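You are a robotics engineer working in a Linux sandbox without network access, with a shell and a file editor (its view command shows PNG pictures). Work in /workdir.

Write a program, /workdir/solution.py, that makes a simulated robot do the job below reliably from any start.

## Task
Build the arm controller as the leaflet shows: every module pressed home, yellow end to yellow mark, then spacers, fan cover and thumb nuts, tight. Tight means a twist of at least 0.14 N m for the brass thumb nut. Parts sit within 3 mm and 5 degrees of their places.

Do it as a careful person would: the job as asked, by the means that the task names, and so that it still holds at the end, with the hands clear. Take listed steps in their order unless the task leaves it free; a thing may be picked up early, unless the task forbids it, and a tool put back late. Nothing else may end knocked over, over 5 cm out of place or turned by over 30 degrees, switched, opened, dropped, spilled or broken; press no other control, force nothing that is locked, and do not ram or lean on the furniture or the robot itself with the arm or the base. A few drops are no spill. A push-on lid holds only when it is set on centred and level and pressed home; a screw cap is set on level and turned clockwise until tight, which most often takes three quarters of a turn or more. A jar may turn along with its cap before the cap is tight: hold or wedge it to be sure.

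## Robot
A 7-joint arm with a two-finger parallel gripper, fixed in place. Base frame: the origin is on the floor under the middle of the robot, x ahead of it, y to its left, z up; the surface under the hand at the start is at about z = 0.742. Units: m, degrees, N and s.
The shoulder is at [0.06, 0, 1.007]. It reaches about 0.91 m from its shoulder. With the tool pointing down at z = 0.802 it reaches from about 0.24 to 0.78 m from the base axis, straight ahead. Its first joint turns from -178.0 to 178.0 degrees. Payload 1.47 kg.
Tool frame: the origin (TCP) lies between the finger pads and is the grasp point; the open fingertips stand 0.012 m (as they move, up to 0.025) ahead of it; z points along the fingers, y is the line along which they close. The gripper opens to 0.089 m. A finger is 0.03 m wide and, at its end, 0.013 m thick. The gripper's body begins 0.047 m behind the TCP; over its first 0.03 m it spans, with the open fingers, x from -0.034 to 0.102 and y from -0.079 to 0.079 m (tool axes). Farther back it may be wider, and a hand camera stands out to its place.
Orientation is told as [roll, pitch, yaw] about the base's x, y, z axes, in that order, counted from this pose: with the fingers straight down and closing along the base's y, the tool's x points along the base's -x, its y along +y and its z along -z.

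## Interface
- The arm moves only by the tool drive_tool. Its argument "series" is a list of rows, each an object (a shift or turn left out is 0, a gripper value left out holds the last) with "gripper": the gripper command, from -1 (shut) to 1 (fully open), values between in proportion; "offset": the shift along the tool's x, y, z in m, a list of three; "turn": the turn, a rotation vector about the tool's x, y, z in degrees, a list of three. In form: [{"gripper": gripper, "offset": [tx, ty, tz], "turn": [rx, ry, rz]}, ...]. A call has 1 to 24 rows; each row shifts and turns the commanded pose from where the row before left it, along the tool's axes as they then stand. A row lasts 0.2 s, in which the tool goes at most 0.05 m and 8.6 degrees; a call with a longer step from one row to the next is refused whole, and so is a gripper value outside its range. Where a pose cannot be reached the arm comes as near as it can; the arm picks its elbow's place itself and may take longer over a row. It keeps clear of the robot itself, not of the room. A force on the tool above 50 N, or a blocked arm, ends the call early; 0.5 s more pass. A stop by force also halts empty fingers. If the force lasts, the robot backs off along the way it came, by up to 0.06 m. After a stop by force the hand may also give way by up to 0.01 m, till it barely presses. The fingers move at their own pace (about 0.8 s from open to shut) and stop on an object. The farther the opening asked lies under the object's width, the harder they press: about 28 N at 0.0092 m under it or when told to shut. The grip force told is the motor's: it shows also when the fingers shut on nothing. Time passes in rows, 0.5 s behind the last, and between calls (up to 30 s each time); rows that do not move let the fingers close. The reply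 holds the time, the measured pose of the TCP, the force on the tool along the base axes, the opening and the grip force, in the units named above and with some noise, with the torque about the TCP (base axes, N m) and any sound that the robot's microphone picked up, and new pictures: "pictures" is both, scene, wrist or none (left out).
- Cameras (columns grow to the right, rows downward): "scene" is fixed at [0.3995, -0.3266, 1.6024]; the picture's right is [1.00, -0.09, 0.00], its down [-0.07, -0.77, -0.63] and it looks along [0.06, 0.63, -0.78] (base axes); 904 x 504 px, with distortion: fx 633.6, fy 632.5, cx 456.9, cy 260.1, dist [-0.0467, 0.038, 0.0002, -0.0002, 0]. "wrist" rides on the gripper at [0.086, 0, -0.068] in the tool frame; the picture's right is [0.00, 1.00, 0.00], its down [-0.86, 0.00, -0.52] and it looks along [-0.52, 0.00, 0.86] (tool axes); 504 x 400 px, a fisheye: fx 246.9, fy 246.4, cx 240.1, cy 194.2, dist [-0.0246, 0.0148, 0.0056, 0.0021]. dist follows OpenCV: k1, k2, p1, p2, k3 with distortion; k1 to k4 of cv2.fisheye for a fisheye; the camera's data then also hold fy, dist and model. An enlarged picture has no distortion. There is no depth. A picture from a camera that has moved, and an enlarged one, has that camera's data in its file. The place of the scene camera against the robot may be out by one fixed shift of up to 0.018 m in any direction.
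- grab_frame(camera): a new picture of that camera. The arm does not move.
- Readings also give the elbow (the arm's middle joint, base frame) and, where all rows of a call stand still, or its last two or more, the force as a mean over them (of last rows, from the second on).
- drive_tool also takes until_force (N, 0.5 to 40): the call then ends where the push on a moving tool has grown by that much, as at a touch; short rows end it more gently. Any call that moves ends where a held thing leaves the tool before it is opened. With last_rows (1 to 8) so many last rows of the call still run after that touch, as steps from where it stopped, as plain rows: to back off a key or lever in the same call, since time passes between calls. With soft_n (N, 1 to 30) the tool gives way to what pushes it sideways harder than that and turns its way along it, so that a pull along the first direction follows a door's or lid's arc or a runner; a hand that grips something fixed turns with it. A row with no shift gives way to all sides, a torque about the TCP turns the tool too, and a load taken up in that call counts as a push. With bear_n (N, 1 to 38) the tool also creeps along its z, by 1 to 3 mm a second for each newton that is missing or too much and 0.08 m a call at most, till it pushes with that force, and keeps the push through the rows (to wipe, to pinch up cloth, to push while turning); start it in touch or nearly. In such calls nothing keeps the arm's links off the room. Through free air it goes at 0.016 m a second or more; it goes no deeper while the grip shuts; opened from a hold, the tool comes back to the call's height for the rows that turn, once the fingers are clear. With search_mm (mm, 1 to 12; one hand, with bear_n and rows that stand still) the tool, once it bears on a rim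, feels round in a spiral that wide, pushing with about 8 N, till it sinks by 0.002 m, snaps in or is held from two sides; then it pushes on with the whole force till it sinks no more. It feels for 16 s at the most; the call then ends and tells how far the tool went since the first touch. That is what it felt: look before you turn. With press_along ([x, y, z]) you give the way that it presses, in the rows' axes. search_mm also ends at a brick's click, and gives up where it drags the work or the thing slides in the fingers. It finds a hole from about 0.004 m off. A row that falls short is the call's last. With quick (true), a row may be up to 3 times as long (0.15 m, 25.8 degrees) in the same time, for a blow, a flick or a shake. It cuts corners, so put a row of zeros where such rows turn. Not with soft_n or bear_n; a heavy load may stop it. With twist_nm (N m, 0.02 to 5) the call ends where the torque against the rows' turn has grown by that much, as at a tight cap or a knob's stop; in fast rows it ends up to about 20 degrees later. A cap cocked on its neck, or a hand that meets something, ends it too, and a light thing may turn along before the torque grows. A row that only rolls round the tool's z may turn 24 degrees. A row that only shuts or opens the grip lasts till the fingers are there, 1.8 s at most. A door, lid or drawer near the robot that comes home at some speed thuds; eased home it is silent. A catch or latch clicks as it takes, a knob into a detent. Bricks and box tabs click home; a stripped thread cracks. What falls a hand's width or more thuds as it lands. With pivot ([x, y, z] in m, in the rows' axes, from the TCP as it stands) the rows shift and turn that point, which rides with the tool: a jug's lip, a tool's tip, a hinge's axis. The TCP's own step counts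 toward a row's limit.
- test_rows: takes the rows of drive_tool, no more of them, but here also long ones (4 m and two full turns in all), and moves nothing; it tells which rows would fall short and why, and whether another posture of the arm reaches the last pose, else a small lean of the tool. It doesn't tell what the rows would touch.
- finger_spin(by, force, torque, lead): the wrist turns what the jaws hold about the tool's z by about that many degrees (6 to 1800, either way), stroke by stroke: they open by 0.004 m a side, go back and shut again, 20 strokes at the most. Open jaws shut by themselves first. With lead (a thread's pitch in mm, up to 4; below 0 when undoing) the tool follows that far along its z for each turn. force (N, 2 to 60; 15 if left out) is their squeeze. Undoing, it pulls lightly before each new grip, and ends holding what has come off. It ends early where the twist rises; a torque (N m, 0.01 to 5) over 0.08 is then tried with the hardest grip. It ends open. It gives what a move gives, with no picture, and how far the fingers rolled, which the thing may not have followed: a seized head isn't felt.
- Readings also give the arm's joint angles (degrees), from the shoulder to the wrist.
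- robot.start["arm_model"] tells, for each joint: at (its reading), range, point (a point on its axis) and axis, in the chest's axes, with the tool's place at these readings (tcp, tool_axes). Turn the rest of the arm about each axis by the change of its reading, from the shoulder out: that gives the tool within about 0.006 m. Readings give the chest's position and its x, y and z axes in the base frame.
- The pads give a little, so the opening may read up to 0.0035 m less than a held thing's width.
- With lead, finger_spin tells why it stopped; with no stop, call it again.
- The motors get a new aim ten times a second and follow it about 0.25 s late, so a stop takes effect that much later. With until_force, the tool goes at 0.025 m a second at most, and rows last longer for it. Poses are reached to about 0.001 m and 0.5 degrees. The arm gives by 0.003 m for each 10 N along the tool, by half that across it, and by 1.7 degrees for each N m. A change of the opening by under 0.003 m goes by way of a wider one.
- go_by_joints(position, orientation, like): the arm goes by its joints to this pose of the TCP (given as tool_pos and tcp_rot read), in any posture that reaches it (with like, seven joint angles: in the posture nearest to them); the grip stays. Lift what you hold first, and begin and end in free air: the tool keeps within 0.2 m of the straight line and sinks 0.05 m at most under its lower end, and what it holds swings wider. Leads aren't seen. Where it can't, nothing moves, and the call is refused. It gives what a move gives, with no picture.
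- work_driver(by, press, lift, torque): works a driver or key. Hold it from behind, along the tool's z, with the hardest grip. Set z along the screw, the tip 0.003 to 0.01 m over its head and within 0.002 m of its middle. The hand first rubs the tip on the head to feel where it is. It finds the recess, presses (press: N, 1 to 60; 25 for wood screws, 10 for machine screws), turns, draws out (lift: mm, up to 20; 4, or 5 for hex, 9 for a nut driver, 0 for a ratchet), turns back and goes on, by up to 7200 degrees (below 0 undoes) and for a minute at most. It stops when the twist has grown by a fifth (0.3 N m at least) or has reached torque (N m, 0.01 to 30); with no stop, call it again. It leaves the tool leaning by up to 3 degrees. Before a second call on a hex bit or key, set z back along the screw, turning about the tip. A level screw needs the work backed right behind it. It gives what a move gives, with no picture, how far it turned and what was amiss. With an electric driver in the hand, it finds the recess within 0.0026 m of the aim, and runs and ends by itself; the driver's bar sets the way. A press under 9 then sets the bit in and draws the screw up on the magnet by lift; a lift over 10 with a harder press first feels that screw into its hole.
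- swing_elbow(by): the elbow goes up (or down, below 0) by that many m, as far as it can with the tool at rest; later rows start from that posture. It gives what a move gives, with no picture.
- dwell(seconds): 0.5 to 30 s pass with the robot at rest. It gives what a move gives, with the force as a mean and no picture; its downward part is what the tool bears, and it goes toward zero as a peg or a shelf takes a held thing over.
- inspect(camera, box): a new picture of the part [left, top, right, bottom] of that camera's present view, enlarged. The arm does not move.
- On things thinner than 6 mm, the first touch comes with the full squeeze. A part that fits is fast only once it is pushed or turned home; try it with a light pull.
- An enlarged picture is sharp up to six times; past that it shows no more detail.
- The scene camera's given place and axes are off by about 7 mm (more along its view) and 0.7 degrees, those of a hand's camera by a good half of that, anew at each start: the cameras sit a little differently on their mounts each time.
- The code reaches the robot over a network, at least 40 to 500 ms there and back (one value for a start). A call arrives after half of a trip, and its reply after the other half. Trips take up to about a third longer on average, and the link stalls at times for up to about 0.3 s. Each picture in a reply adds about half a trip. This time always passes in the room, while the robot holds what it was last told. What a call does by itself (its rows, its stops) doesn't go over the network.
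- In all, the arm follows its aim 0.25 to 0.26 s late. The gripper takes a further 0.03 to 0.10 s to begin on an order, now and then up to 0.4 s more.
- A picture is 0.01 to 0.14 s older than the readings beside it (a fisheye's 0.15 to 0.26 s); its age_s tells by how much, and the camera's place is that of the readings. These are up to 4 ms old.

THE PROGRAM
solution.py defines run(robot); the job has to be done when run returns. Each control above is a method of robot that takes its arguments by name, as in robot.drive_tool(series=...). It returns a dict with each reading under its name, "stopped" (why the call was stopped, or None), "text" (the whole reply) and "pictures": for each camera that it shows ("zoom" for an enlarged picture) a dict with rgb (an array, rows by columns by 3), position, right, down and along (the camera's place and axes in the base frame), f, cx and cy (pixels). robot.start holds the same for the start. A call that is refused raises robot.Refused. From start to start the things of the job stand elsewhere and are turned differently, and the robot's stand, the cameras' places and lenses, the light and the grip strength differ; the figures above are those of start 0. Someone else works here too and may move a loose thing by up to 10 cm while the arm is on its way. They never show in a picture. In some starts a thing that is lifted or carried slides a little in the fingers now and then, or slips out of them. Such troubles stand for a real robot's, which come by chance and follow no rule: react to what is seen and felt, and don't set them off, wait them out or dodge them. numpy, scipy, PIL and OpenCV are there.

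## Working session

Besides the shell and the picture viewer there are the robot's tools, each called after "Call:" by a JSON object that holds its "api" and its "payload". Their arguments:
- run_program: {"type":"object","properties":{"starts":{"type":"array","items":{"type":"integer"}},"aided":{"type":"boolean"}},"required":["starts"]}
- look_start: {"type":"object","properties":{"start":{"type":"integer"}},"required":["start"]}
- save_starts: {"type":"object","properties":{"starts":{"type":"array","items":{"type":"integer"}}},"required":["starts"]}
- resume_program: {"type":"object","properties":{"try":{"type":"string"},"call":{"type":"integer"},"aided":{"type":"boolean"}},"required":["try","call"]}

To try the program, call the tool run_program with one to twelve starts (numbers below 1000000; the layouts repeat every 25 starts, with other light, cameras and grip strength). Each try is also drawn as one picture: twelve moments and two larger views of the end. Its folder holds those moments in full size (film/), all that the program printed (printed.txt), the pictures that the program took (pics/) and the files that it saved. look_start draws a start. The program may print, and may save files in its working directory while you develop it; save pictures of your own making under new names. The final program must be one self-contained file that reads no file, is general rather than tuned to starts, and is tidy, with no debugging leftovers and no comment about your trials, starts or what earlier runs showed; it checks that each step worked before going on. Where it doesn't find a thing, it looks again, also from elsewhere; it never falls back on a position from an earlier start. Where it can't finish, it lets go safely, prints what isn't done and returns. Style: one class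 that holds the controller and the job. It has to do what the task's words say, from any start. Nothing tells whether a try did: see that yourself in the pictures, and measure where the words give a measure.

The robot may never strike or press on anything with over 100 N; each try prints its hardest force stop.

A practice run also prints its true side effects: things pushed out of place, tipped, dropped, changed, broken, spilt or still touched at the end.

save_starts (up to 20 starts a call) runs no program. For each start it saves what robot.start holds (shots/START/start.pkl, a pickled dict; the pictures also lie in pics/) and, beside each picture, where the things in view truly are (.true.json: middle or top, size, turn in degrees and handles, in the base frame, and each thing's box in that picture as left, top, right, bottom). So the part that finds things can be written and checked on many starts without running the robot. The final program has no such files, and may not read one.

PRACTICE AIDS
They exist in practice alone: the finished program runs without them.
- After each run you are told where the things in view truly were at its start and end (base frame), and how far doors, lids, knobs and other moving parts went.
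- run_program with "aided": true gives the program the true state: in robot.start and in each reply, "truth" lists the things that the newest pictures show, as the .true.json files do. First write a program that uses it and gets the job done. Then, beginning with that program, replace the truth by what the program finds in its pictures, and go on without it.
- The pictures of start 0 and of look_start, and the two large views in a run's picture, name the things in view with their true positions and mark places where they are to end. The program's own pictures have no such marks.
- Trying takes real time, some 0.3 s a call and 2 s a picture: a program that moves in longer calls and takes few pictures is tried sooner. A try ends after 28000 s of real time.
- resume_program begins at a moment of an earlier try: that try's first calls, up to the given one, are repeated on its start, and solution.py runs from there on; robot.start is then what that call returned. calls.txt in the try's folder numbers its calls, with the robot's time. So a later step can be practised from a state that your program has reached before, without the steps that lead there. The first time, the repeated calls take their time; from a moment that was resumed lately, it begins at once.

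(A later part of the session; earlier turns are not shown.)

View /workdir/tmp/a.png

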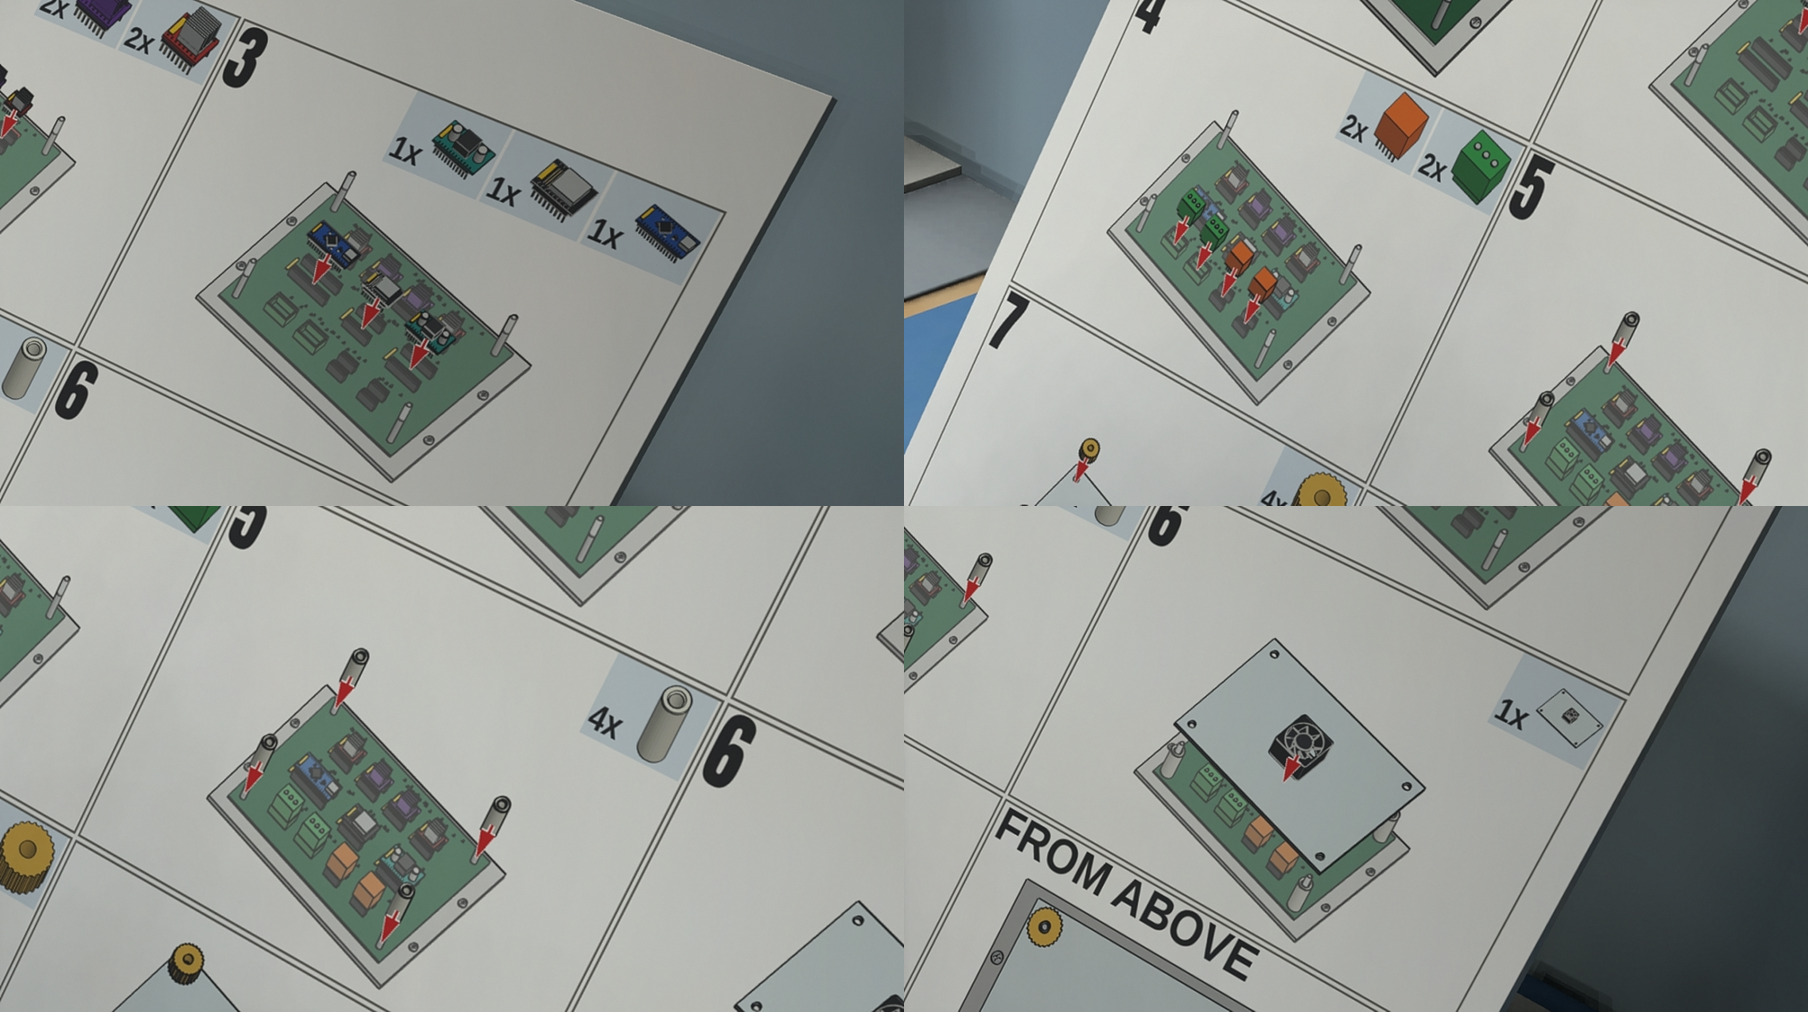

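View /workdir/tmp/b.png

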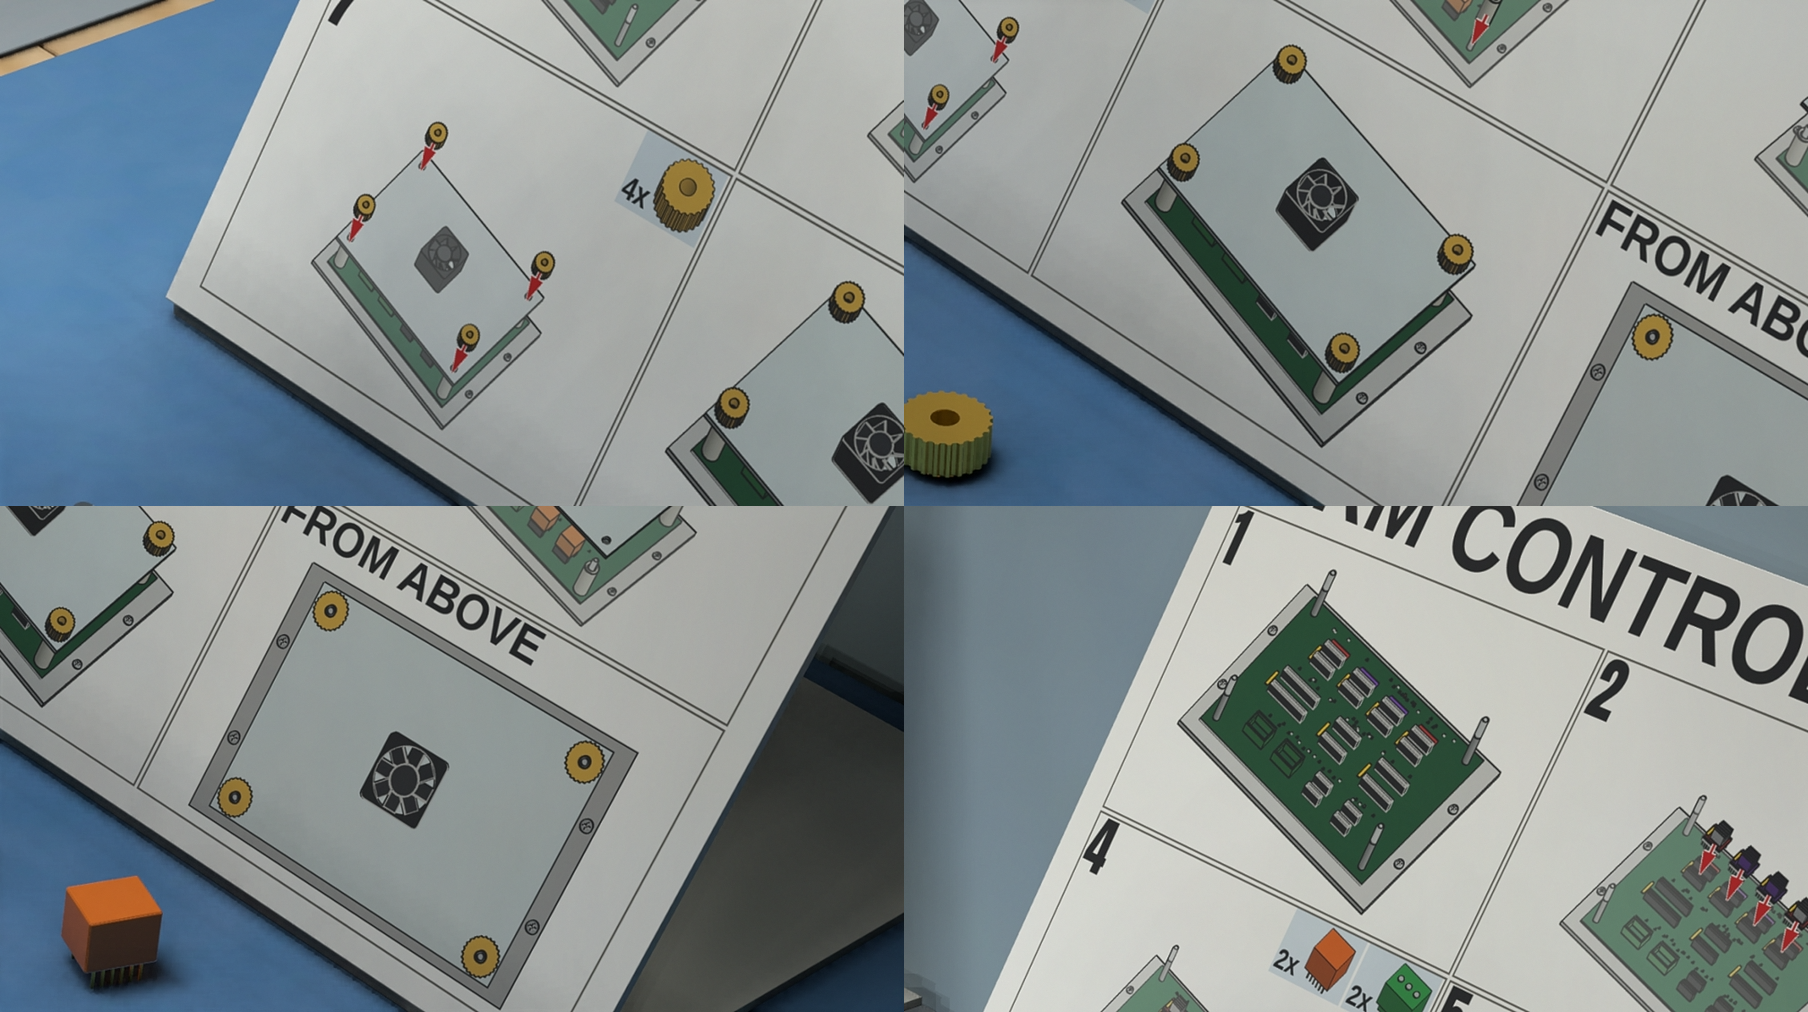

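```bash
cd /workdir && python3 -c "
import cv2,numpy as np,pickle,json
L=[]
for i in range(13):
    s=pickle.load(open(f'shots/{i}/start.pkl','rb'))
    im=s['pictures']['scene']['rgb'][:,:,::-1].copy()
    cv2.putText(im,str(i),(10,30),0,1,(0,255,255),2)
    L.append(im)
    p=s['pictures']['scene'];w=s['pictures']['wrist']
    print(i,s['tool_pos'],s['joint angles'],p['position'],p['along'],p['f'],p['rgb'].shape,w['f'],w['cx'],w['cy'],w['rgb'].shape,w['position']-np.array(s['tool_pos']),w['along'])
    t=json.load(open(f'shots/{i}/pics/000_scene.true.json'))['things']
    print('   ',len(t),[ (x['name'].split()[0],x['size']) for x in t if 'spacer' not in x['name']], t[0]['foot_top_z'])
cv2.imwrite('tmp/a.png',np.vstack([np.hstack(L[2:4]),np.hstack(L[4:6]),np.hstack(L[6:8])]))
cv2.imwrite('tmp/b.png',np.vstack([np.hstack(L[8:10]),np.hstack(L[10:12]),np.hstack([L[12],L[0]])]))
"
```

```text
0 [0.1098, 0.472, 1.092] [83.6, -0.6, 0.3, 97.1, 0.0, 83.5, -96.0] [ 0.3995 -0.3266  1.6024] [ 0.0573  0.6277 -0.7763] 633.6 (504, 904, 3) 246.9 240.1 194.2 (400, 504, 3) [-0.0874  0.0002  0.0675] [ 5.174e-01 -2.000e-04 -8.557e-01]
    16 [('clear', [0.2, 0.14, 0.023]), ('red', [0.021, 0.016, 0.022]), ('purple', [0.021, 0.016, 0.022]), ('purple', [0.021, 0.016, 0.022]), ('red', [0.021, 0.016, 0.022]), ('blue', [0.043, 0.018, 0.014]), ('black', [0.029, 0.019, 0.014]), ('teal', [0.036, 0.02, 0.019]), ('orange', [0.019, 0.016, 0.022]), ('orange', [0.019, 0.016, 0.022]), ('green', [0.021, 0.015, 0.021]), ('green', [0.021, 0.015, 0.021])] [0.742, 0.774]
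1 [0.305, 0.4042, 1.06] [58.2, -1.3, 0.6, 103.1, 0.0, 78.2, -121.3] [ 0.5397 -0.5001  1.3765] [-0.1007  0.8194 -0.5642] 659.9 (504, 904, 3) 246.9 240.1 194.2 (400, 504, 3) [-0.0868  0.0007  0.0677] [ 0.5165 -0.     -0.8563]
    16 [('clear', [0.2, 0.14, 0.023]), ('red', [0.021, 0.016, 0.022]), ('purple', [0.021, 0.016, 0.022]), ('purple', [0.021, 0.016, 0.022]), ('red', [0.021, 0.016, 0.022]), ('blue', [0.043, 0.018, 0.014]), ('black', [0.029, 0.019, 0.014]), ('teal', [0.036, 0.02, 0.019]), ('orange', [0.019, 0.016, 0.022]), ('orange', [0.019, 0.016, 0.022]), ('green', [0.021, 0.015, 0.021]), ('green', [0.021, 0.015, 0.021])] [0.742, 0.774]
2 [0.4315, -0.3145, 1.0462] [-37.3, 1.4, -3.0, 102.3, 0.1, 76.3, 139.7] [0.1874 0.533  1.4303] [ 0.2261 -0.706  -0.6711] 572.2 (504, 904, 3) 246.9 240.1 194.2 (400, 504, 3) [-0.0864  0.0007  0.0674] [ 0.5157 -0.001  -0.8567]
    16 [('clear', [0.2, 0.14, 0.023]), ('red', [0.021, 0.016, 0.022]), ('purple', [0.021, 0.016, 0.022]), ('purple', [0.021, 0.016, 0.022]), ('red', [0.021, 0.016, 0.022]), ('blue', [0.043, 0.018, 0.014]), ('black', [0.029, 0.019, 0.014]), ('teal', [0.036, 0.02, 0.019]), ('orange', [0.019, 0.016, 0.022]), ('orange', [0.019, 0.016, 0.022]), ('green', [0.021, 0.015, 0.021]), ('green', [0.021, 0.015, 0.021])] [0.742, 0.774]
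3 [0.4016, 0.3519, 1.0716] [44.4, 2.2, 1.5, 97.1, -0.1, 80.6, -134.1] [ 0.7258 -0.3552  1.3592] [-0.3068  0.7452 -0.5921] 592.9 (504, 904, 3) 246.9 240.1 194.2 (400, 504, 3) [-0.0862  0.0003  0.0676] [ 5.168e-01  2.000e-04 -8.562e-01]
    16 [('clear', [0.2, 0.14, 0.023]), ('red', [0.021, 0.016, 0.022]), ('purple', [0.021, 0.016, 0.022]), ('purple', [0.021, 0.016, 0.022]), ('red', [0.021, 0.016, 0.022]), ('blue', [0.043, 0.018, 0.014]), ('black', [0.029, 0.019, 0.014]), ('teal', [0.036, 0.02, 0.019]), ('orange', [0.019, 0.016, 0.022]), ('orange', [0.019, 0.016, 0.022]), ('green', [0.021, 0.015, 0.021]), ('green', [0.021, 0.015, 0.021])] [0.742, 0.774]
4 [0.2356, 0.3321, 1.0181] [61.2, -19.8, 0.8, 128.3, 0.2, 71.4, -118.0] [ 0.5979 -0.2959  1.483 ] [-0.1946  0.6685 -0.7179] 542.0 (504, 904, 3) 246.9 240.1 194.2 (400, 504, 3) [-0.0861 -0.0005  0.0673] [ 0.5195 -0.001  -0.8544]
    16 [('clear', [0.2, 0.14, 0.023]), ('red', [0.021, 0.016, 0.022]), ('purple', [0.021, 0.016, 0.022]), ('purple', [0.021, 0.016, 0.022]), ('red', [0.021, 0.016, 0.022]), ('blue', [0.043, 0.018, 0.014]), ('black', [0.029, 0.019, 0.014]), ('teal', [0.036, 0.02, 0.019]), ('orange', [0.019, 0.016, 0.022]), ('orange', [0.019, 0.016, 0.022]), ('green', [0.021, 0.015, 0.021]), ('green', [0.021, 0.015, 0.021])] [0.742, 0.774]
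5 [0.3915, -0.0173, 1.0645] [81.4, -61.7, -47.9, 123.7, -42.1, 103.2, -137.9] [-0.238   0.4052  1.4576] [ 0.7117 -0.1661 -0.6826] 599.2 (504, 904, 3) 246.9 240.1 194.2 (400, 504, 3) [-0.086   0.      0.0674] [ 5.155e-01 -7.000e-04 -8.569e-01]
    16 [('clear', [0.2, 0.14, 0.023]), ('red', [0.021, 0.016, 0.022]), ('purple', [0.021, 0.016, 0.022]), ('purple', [0.021, 0.016, 0.022]), ('red', [0.021, 0.016, 0.022]), ('blue', [0.043, 0.018, 0.014]), ('black', [0.029, 0.019, 0.014]), ('teal', [0.036, 0.02, 0.019]), ('orange', [0.019, 0.016, 0.022]), ('orange', [0.019, 0.016, 0.022]), ('green', [0.021, 0.015, 0.021]), ('green', [0.021, 0.015, 0.021])] [0.742, 0.774]
6 [0.4778, 0.2384, 1.008] [24.9, 0.8, 4.8, 109.2, -0.1, 70.0, -150.3] [-0.2266  0.4649  1.6055] [ 0.5447 -0.0909 -0.8337] 621.5 (504, 904, 3) 246.9 240.1 194.2 (400, 504, 3) [-0.0856 -0.0003  0.0674] [ 0.518   0.002  -0.8554]
    16 [('clear', [0.2, 0.14, 0.023]), ('red', [0.021, 0.016, 0.022]), ('purple', [0.021, 0.016, 0.022]), ('purple', [0.021, 0.016, 0.022]), ('red', [0.021, 0.016, 0.022]), ('blue', [0.043, 0.018, 0.014]), ('black', [0.029, 0.019, 0.014]), ('teal', [0.036, 0.02, 0.019]), ('orange', [0.019, 0.016, 0.022]), ('orange', [0.019, 0.016, 0.022]), ('green', [0.021, 0.015, 0.021]), ('green', [0.021, 0.015, 0.021])] [0.742, 0.774]
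7 [0.4327, 0.274, 1.0146] [35.8, -2.9, 0.5, 112.3, 0.0, 70.6, -143.7] [ 0.7022 -0.5796  1.7086] [-0.1964  0.7177 -0.6681] 659.9 (504, 904, 3) 246.9 240.1 194.2 (400, 504, 3) [-0.0869  0.0006  0.0675] [ 5.176e-01  1.000e-04 -8.557e-01]
    16 [('clear', [0.2, 0.14, 0.023]), ('red', [0.021, 0.016, 0.022]), ('purple', [0.021, 0.016, 0.022]), ('purple', [0.021, 0.016, 0.022]), ('red', [0.021, 0.016, 0.022]), ('blue', [0.043, 0.018, 0.014]), ('black', [0.029, 0.019, 0.014]), ('teal', [0.036, 0.02, 0.019]), ('orange', [0.019, 0.016, 0.022]), ('orange', [0.019, 0.016, 0.022]), ('green', [0.021, 0.015, 0.021]), ('green', [0.021, 0.015, 0.021])] [0.742, 0.774]
8 [0.1333, 0.3604, 1.0721] [78.2, -21.6, 0.3, 121.0, 0.1, 80.5, -101.6] [ 0.6383 -0.3571  1.4704] [-0.2311  0.7015 -0.6741] 570.7 (504, 904, 3) 246.9 240.1 194.2 (400, 504, 3) [-8.76e-02 -1.00e-04  6.77e-02] [ 0.517   0.0011 -0.856 ]
    16 [('clear', [0.2, 0.14, 0.023]), ('red', [0.021, 0.016, 0.022]), ('purple', [0.021, 0.016, 0.022]), ('purple', [0.021, 0.016, 0.022]), ('red', [0.021, 0.016, 0.022]), ('blue', [0.043, 0.018, 0.014]), ('black', [0.029, 0.019, 0.014]), ('teal', [0.036, 0.02, 0.019]), ('orange', [0.019, 0.016, 0.022]), ('orange', [0.019, 0.016, 0.022]), ('green', [0.021, 0.015, 0.021]), ('green', [0.021, 0.015, 0.021])] [0.742, 0.774]
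9 [0.423, 0.0408, 1.0917] [81.3, -43.3, -49.6, 115.7, -31.6, 94.8, -142.1] [-0.144   0.4112  1.5492] [ 0.6189 -0.1561 -0.7698] 659.9 (504, 904, 3) 246.9 240.1 194.2 (400, 504, 3) [-8.73e-02  1.00e-04  6.75e-02] [ 5.173e-01 -1.000e-04 -8.558e-01]
    16 [('clear', [0.2, 0.14, 0.023]), ('red', [0.021, 0.016, 0.022]), ('purple', [0.021, 0.016, 0.022]), ('purple', [0.021, 0.016, 0.022]), ('red', [0.021, 0.016, 0.022]), ('blue', [0.043, 0.018, 0.014]), ('black', [0.029, 0.019, 0.014]), ('teal', [0.036, 0.02, 0.019]), ('orange', [0.019, 0.016, 0.022]), ('orange', [0.019, 0.016, 0.022]), ('green', [0.021, 0.015, 0.021]), ('green', [0.021, 0.015, 0.021])] [0.742, 0.774]
10 [0.3887, 0.2515, 1.0669] [41.0, -12.8, -3.2, 114.0, -0.7, 78.8, -141.9] [ 0.322  -0.3898  1.4007] [ 0.0249  0.8001 -0.5994] 599.5 (504, 904, 3) 246.9 240.1 194.2 (400, 504, 3) [-0.0892  0.0005  0.0658] [ 0.5169  0.0009 -0.8561]
    16 [('clear', [0.2, 0.14, 0.023]), ('red', [0.021, 0.016, 0.022]), ('purple', [0.021, 0.016, 0.022]), ('purple', [0.021, 0.016, 0.022]), ('red', [0.021, 0.016, 0.022]), ('blue', [0.043, 0.018, 0.014]), ('black', [0.029, 0.019, 0.014]), ('teal', [0.036, 0.02, 0.019]), ('orange', [0.019, 0.016, 0.022]), ('orange', [0.019, 0.016, 0.022]), ('green', [0.021, 0.015, 0.021]), ('green', [0.021, 0.015, 0.021])] [0.742, 0.774]
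11 [0.0764, 0.3843, 1.0157] [86.3, -17.9, 1.1, 127.1, 0.3, 70.8, -92.8] [ 0.5223 -0.3335  1.431 ] [-0.1231  0.7483 -0.6518] 625.6 (504, 904, 3) 246.9 240.1 194.2 (400, 504, 3) [-0.0869  0.0002  0.0677] [ 5.165e-01  1.000e-04 -8.563e-01]
    16 [('clear', [0.2, 0.14, 0.023]), ('red', [0.021, 0.016, 0.022]), ('purple', [0.021, 0.016, 0.022]), ('purple', [0.021, 0.016, 0.022]), ('red', [0.021, 0.016, 0.022]), ('blue', [0.043, 0.018, 0.014]), ('black', [0.029, 0.019, 0.014]), ('teal', [0.036, 0.02, 0.019]), ('orange', [0.019, 0.016, 0.022]), ('orange', [0.019, 0.016, 0.022]), ('green', [0.021, 0.015, 0.021]), ('green', [0.021, 0.015, 0.021])] [0.742, 0.774]
12 [0.4856, -0.1147, 1.0496] [-58.8, -10.0, 40.1, 111.4, 6.6, 76.4, 159.4] [ 0.7396 -0.3386  1.4712] [-0.2738  0.6845 -0.6757] 565.3 (504, 904, 3) 246.9 240.1 194.2 (400, 504, 3) [-0.0872 -0.0003  0.0675] [ 0.5168 -0.0012 -0.8561]
    16 [('clear', [0.2, 0.14, 0.023]), ('red', [0.021, 0.016, 0.022]), ('purple', [0.021, 0.016, 0.022]), ('purple', [0.021, 0.016, 0.022]), ('red', [0.021, 0.016, 0.022]), ('blue', [0.043, 0.018, 0.014]), ('black', [0.029, 0.019, 0.014]), ('teal', [0.036, 0.02, 0.019]), ('orange', [0.019, 0.016, 0.022]), ('orange', [0.019, 0.016, 0.022]), ('green', [0.021, 0.015, 0.021]), ('green', [0.021, 0.015, 0.021])] [0.742, 0.774]
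```

View /workdir/tmp/a.png

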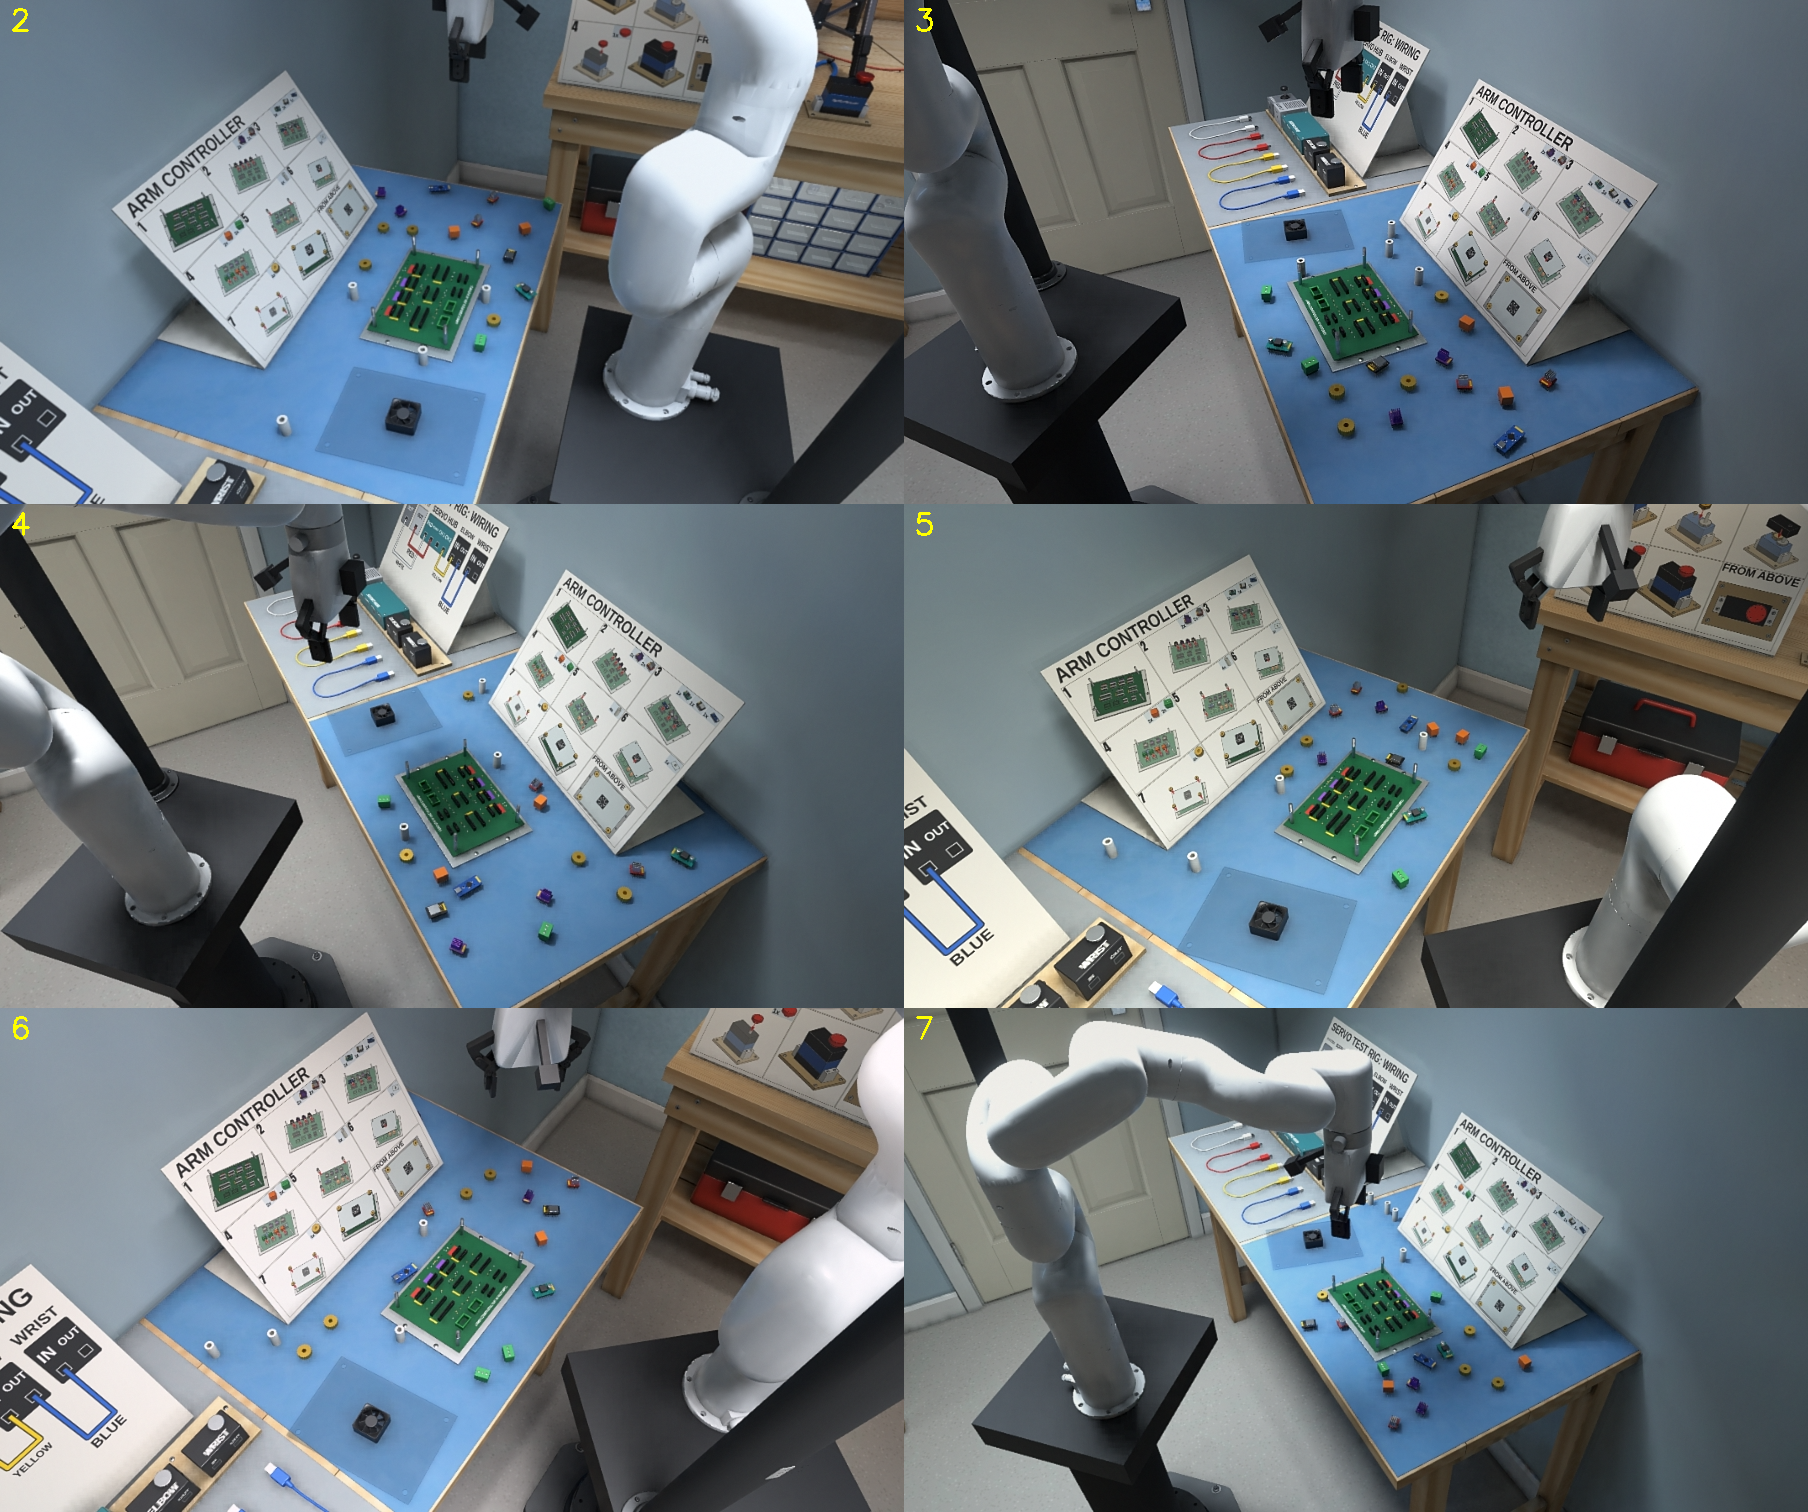

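View /workdir/tmp/b.png

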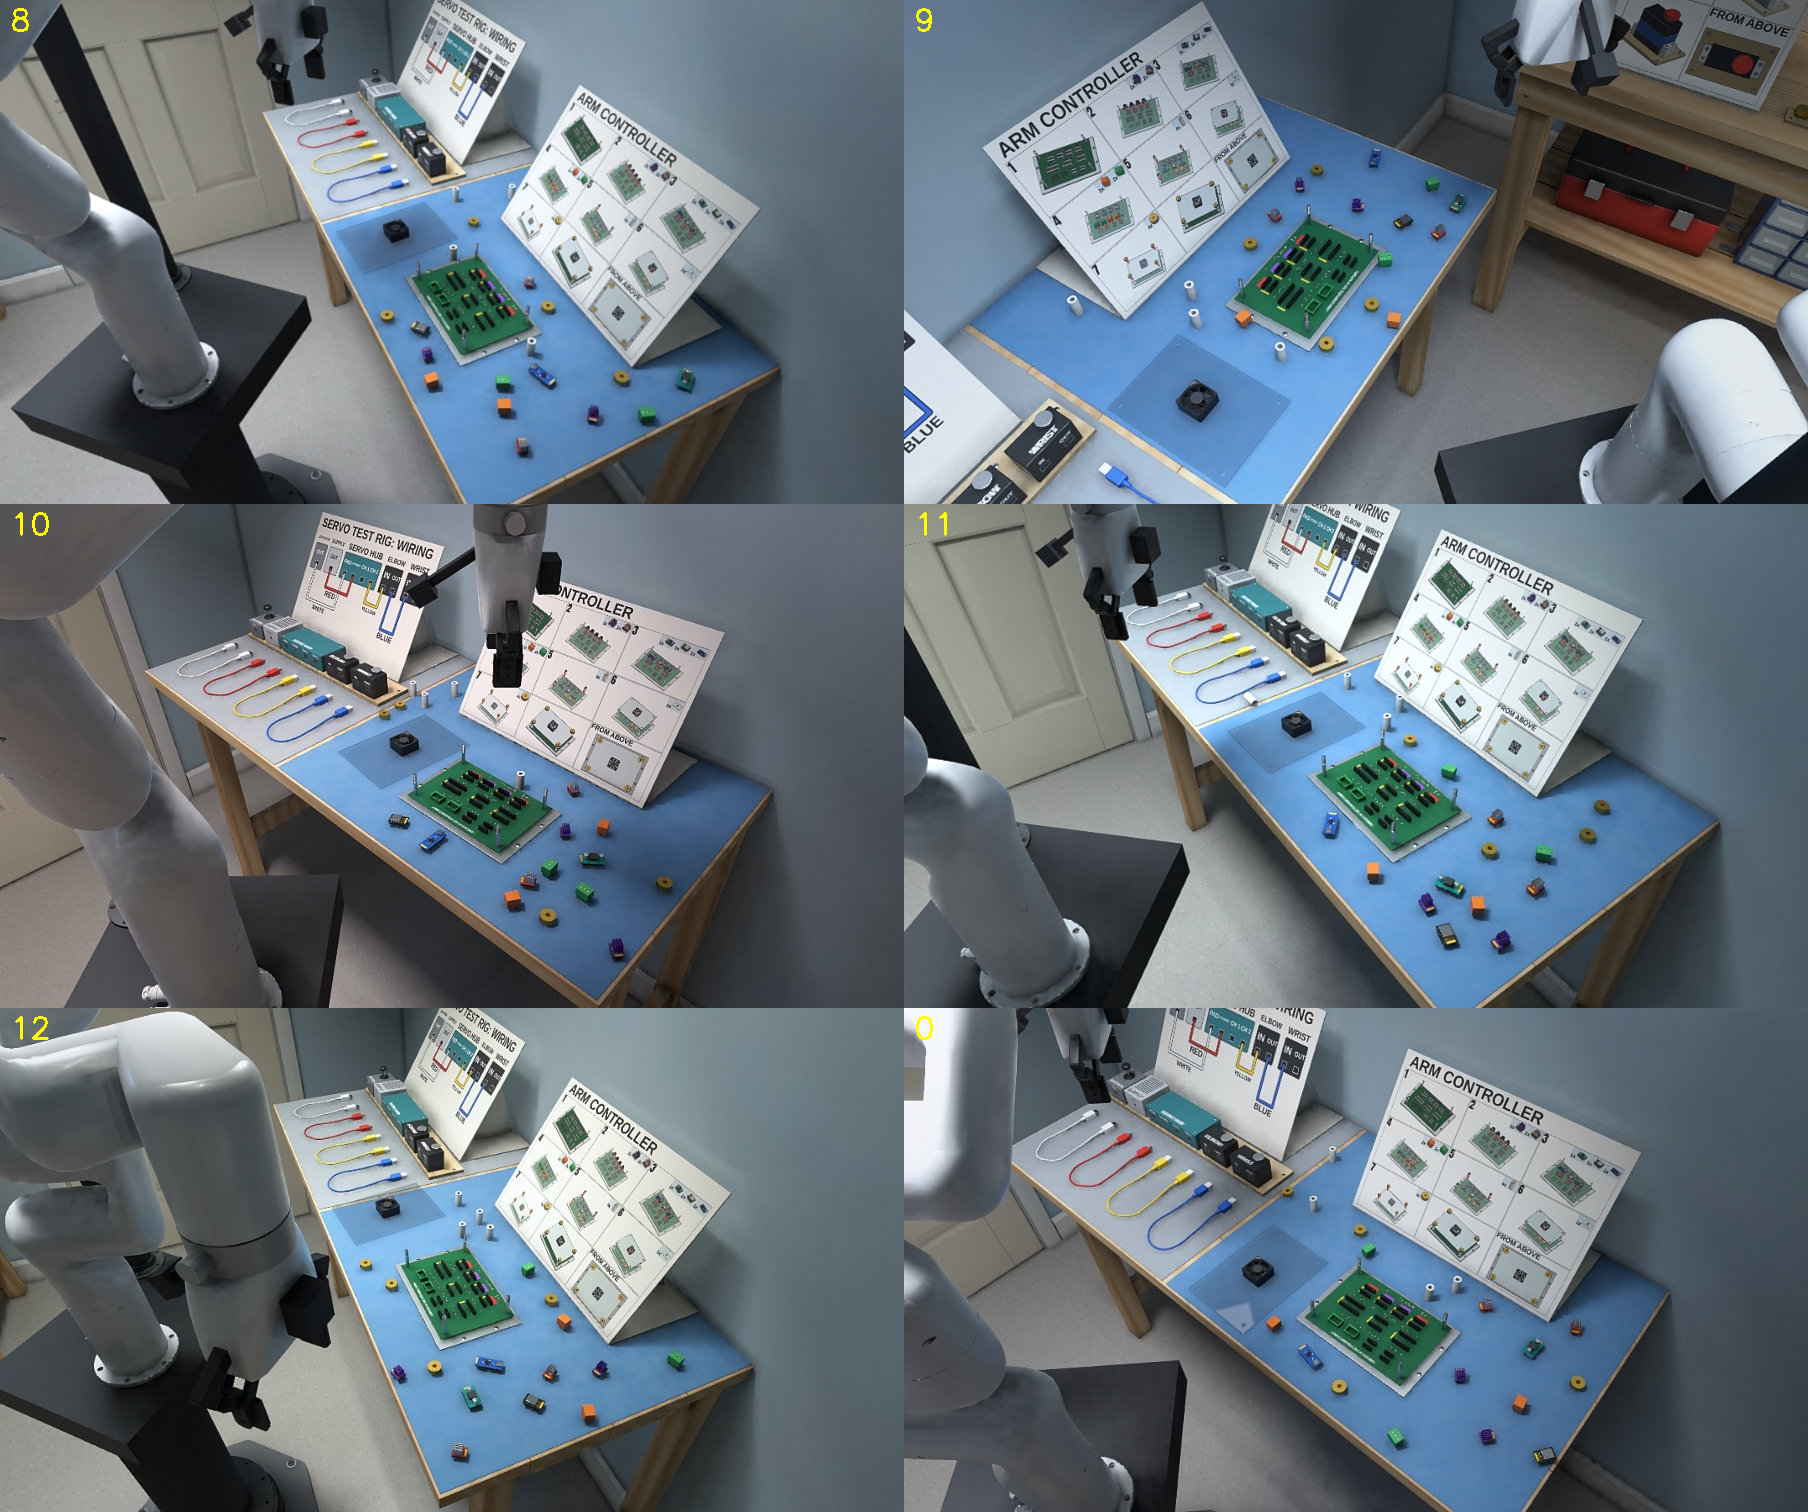

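```bash
cd /workdir && python3 -c "
import cv2,numpy as np,pickle,json
for i in range(13):
    t=json.load(open(f'shots/{i}/pics/000_scene.true.json'))['things']
    r=[(round(float(np.hypot(x['centre'][0]-0.06,x['centre'][1])),3),x['name'].split()[0]) for x in t]
    r.sort()
    print(i,r[:2],r[-5:],[x for x in t if x['tilt']!=0 or x['foot_top_z'][0]!=0.742], [(x['centre'],x['yaw']) for x in t if 'clear' in x['name']])
s=pickle.load(open('shots/11/start.pkl','rb'))
im=s['pictures']['scene']['rgb'][:,:,::-1]
a=cv2.resize(im[140:290,290:540],None,fx=4,fy=4,interpolation=cv2.INTER_CUBIC)
w=cv2.resize(s['pictures']['wrist']['rgb'][:,:,::-1],None,fx=1.5,fy=1.5,interpolation=cv2.INTER_CUBIC)
cv2.imwrite('tmp/a.png',np.hstack([a,w]))
print(json.load(open(f'shots/11/pics/000_scene.true.json'))['things'][:4])
"
```

```text
0 [(0.365, 'orange'), (0.368, 'blue')] [(0.642, 'white'), (0.66, 'red'), (0.684, 'teal'), (0.762, 'white'), (0.768, 'red')] [] [([0.286, 0.375, 0.753], 44.0)]
1 [(0.348, 'white'), (0.351, 'red')] [(0.627, 'orange'), (0.646, 'white'), (0.676, 'blue'), (0.686, 'purple'), (0.832, 'green')] [] [([0.271, 0.426, 0.753], 45.0)]
2 [(0.242, 'teal'), (0.25, 'green')] [(0.485, 'red'), (0.514, 'white'), (0.551, 'purple'), (0.568, 'blue'), (0.627, 'purple')] [] [([0.374, 0.167, 0.753], 4.0)]
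3 [(0.359, 'green'), (0.359, 'teal')] [(0.632, 'white'), (0.644, 'orange'), (0.674, 'orange'), (0.677, 'blue'), (0.738, 'red')] [] [([0.257, 0.452, 0.753], 34.0)]
4 [(0.358, 'green'), (0.371, 'white')] [(0.617, 'red'), (0.687, 'white'), (0.724, 'red'), (0.804, 'teal'), (0.818, 'white')] [] [([0.234, 0.454, 0.753], 40.0)]
5 [(0.294, 'green'), (0.346, 'teal')] [(0.576, 'white'), (0.597, 'purple'), (0.632, 'red'), (0.672, 'red'), (0.705, 'white')] [] [([0.223, 0.412, 0.753], 60.0)]
6 [(0.313, 'teal'), (0.328, 'green')] [(0.542, 'white'), (0.563, 'red'), (0.683, 'white'), (0.747, 'purple'), (0.77, 'white')] [] [([0.096, 0.521, 0.753], -128.0)]
7 [(0.383, 'black'), (0.443, 'red')] [(0.649, 'white'), (0.731, 'white'), (0.737, 'white'), (0.739, 'white'), (0.757, 'orange')] [] [([0.281, 0.492, 0.753], -151.0)]
8 [(0.383, 'black'), (0.388, 'purple')] [(0.629, 'white'), (0.633, 'purple'), (0.708, 'green'), (0.723, 'white'), (0.781, 'teal')] [] [([0.249, 0.422, 0.753], 49.0)]
9 [(0.375, 'orange'), (0.465, 'green')] [(0.656, 'white'), (0.66, 'red'), (0.677, 'blue'), (0.687, 'purple'), (0.798, 'white')] [] [([0.299, 0.508, 0.753], 44.0)]
10 [(0.363, 'blue'), (0.37, 'black')] [(0.579, 'orange'), (0.613, 'red'), (0.711, 'white'), (0.75, 'white'), (0.773, 'white')] [] [([0.245, 0.525, 0.753], 38.0)]
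11 [(0.418, 'blue'), (0.433, 'orange')] [(0.642, 'white'), (0.643, 'red'), (0.673, 'green'), (0.701, 'white'), (0.701, 'white')] [{'name': 'white cover spacer', 'centre': [0.16, 0.574, 0.749], 'size': [0.014, 0.013, 0.032], 'yaw': -135.0, 'tilt': 90, 'foot_top_z': [0.742, 0.755], 'box': [339, 188, 354, 202]}] [([0.265, 0.504, 0.753], 47.0)]
12 [(0.423, 'purple'), (0.535, 'clear')] [(0.674, 'green'), (0.695, 'orange'), (0.711, 'orange'), (0.737, 'purple'), (0.859, 'green')] [] [([0.259, 0.497, 0.753], -129.0)]
[{'name': 'white cover spacer', 'centre': [0.422, 0.53, 0.758], 'size': [0.014, 0.013, 0.032], 'yaw': -171.0, 'tilt': 0, 'foot_top_z': [0.742, 0.774], 'box': [479, 209, 487, 228]}, {'name': 'white cover spacer', 'centre': [0.438, 0.59, 0.758], 'size': [0.014, 0.013, 0.032], 'yaw': 102.0, 'tilt': 0, 'foot_top_z': [0.742, 0.774], 'box': [491, 190, 500, 209]}, {'name': 'white cover spacer', 'centre': [0.16, 0.574, 0.749], 'size': [0.014, 0.013, 0.032], 'yaw': -135.0, 'tilt': 90, 'foot_top_z': [0.742, 0.755], 'box': [339, 188, 354, 202]}, {'name': 'white cover spacer', 'centre': [0.331, 0.647, 0.758], 'size': [0.014, 0.013, 0.032], 'yaw': -99.0, 'tilt': 0, 'foot_top_z': [0.742, 0.774], 'box': [440, 168, 448, 186]}]
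```

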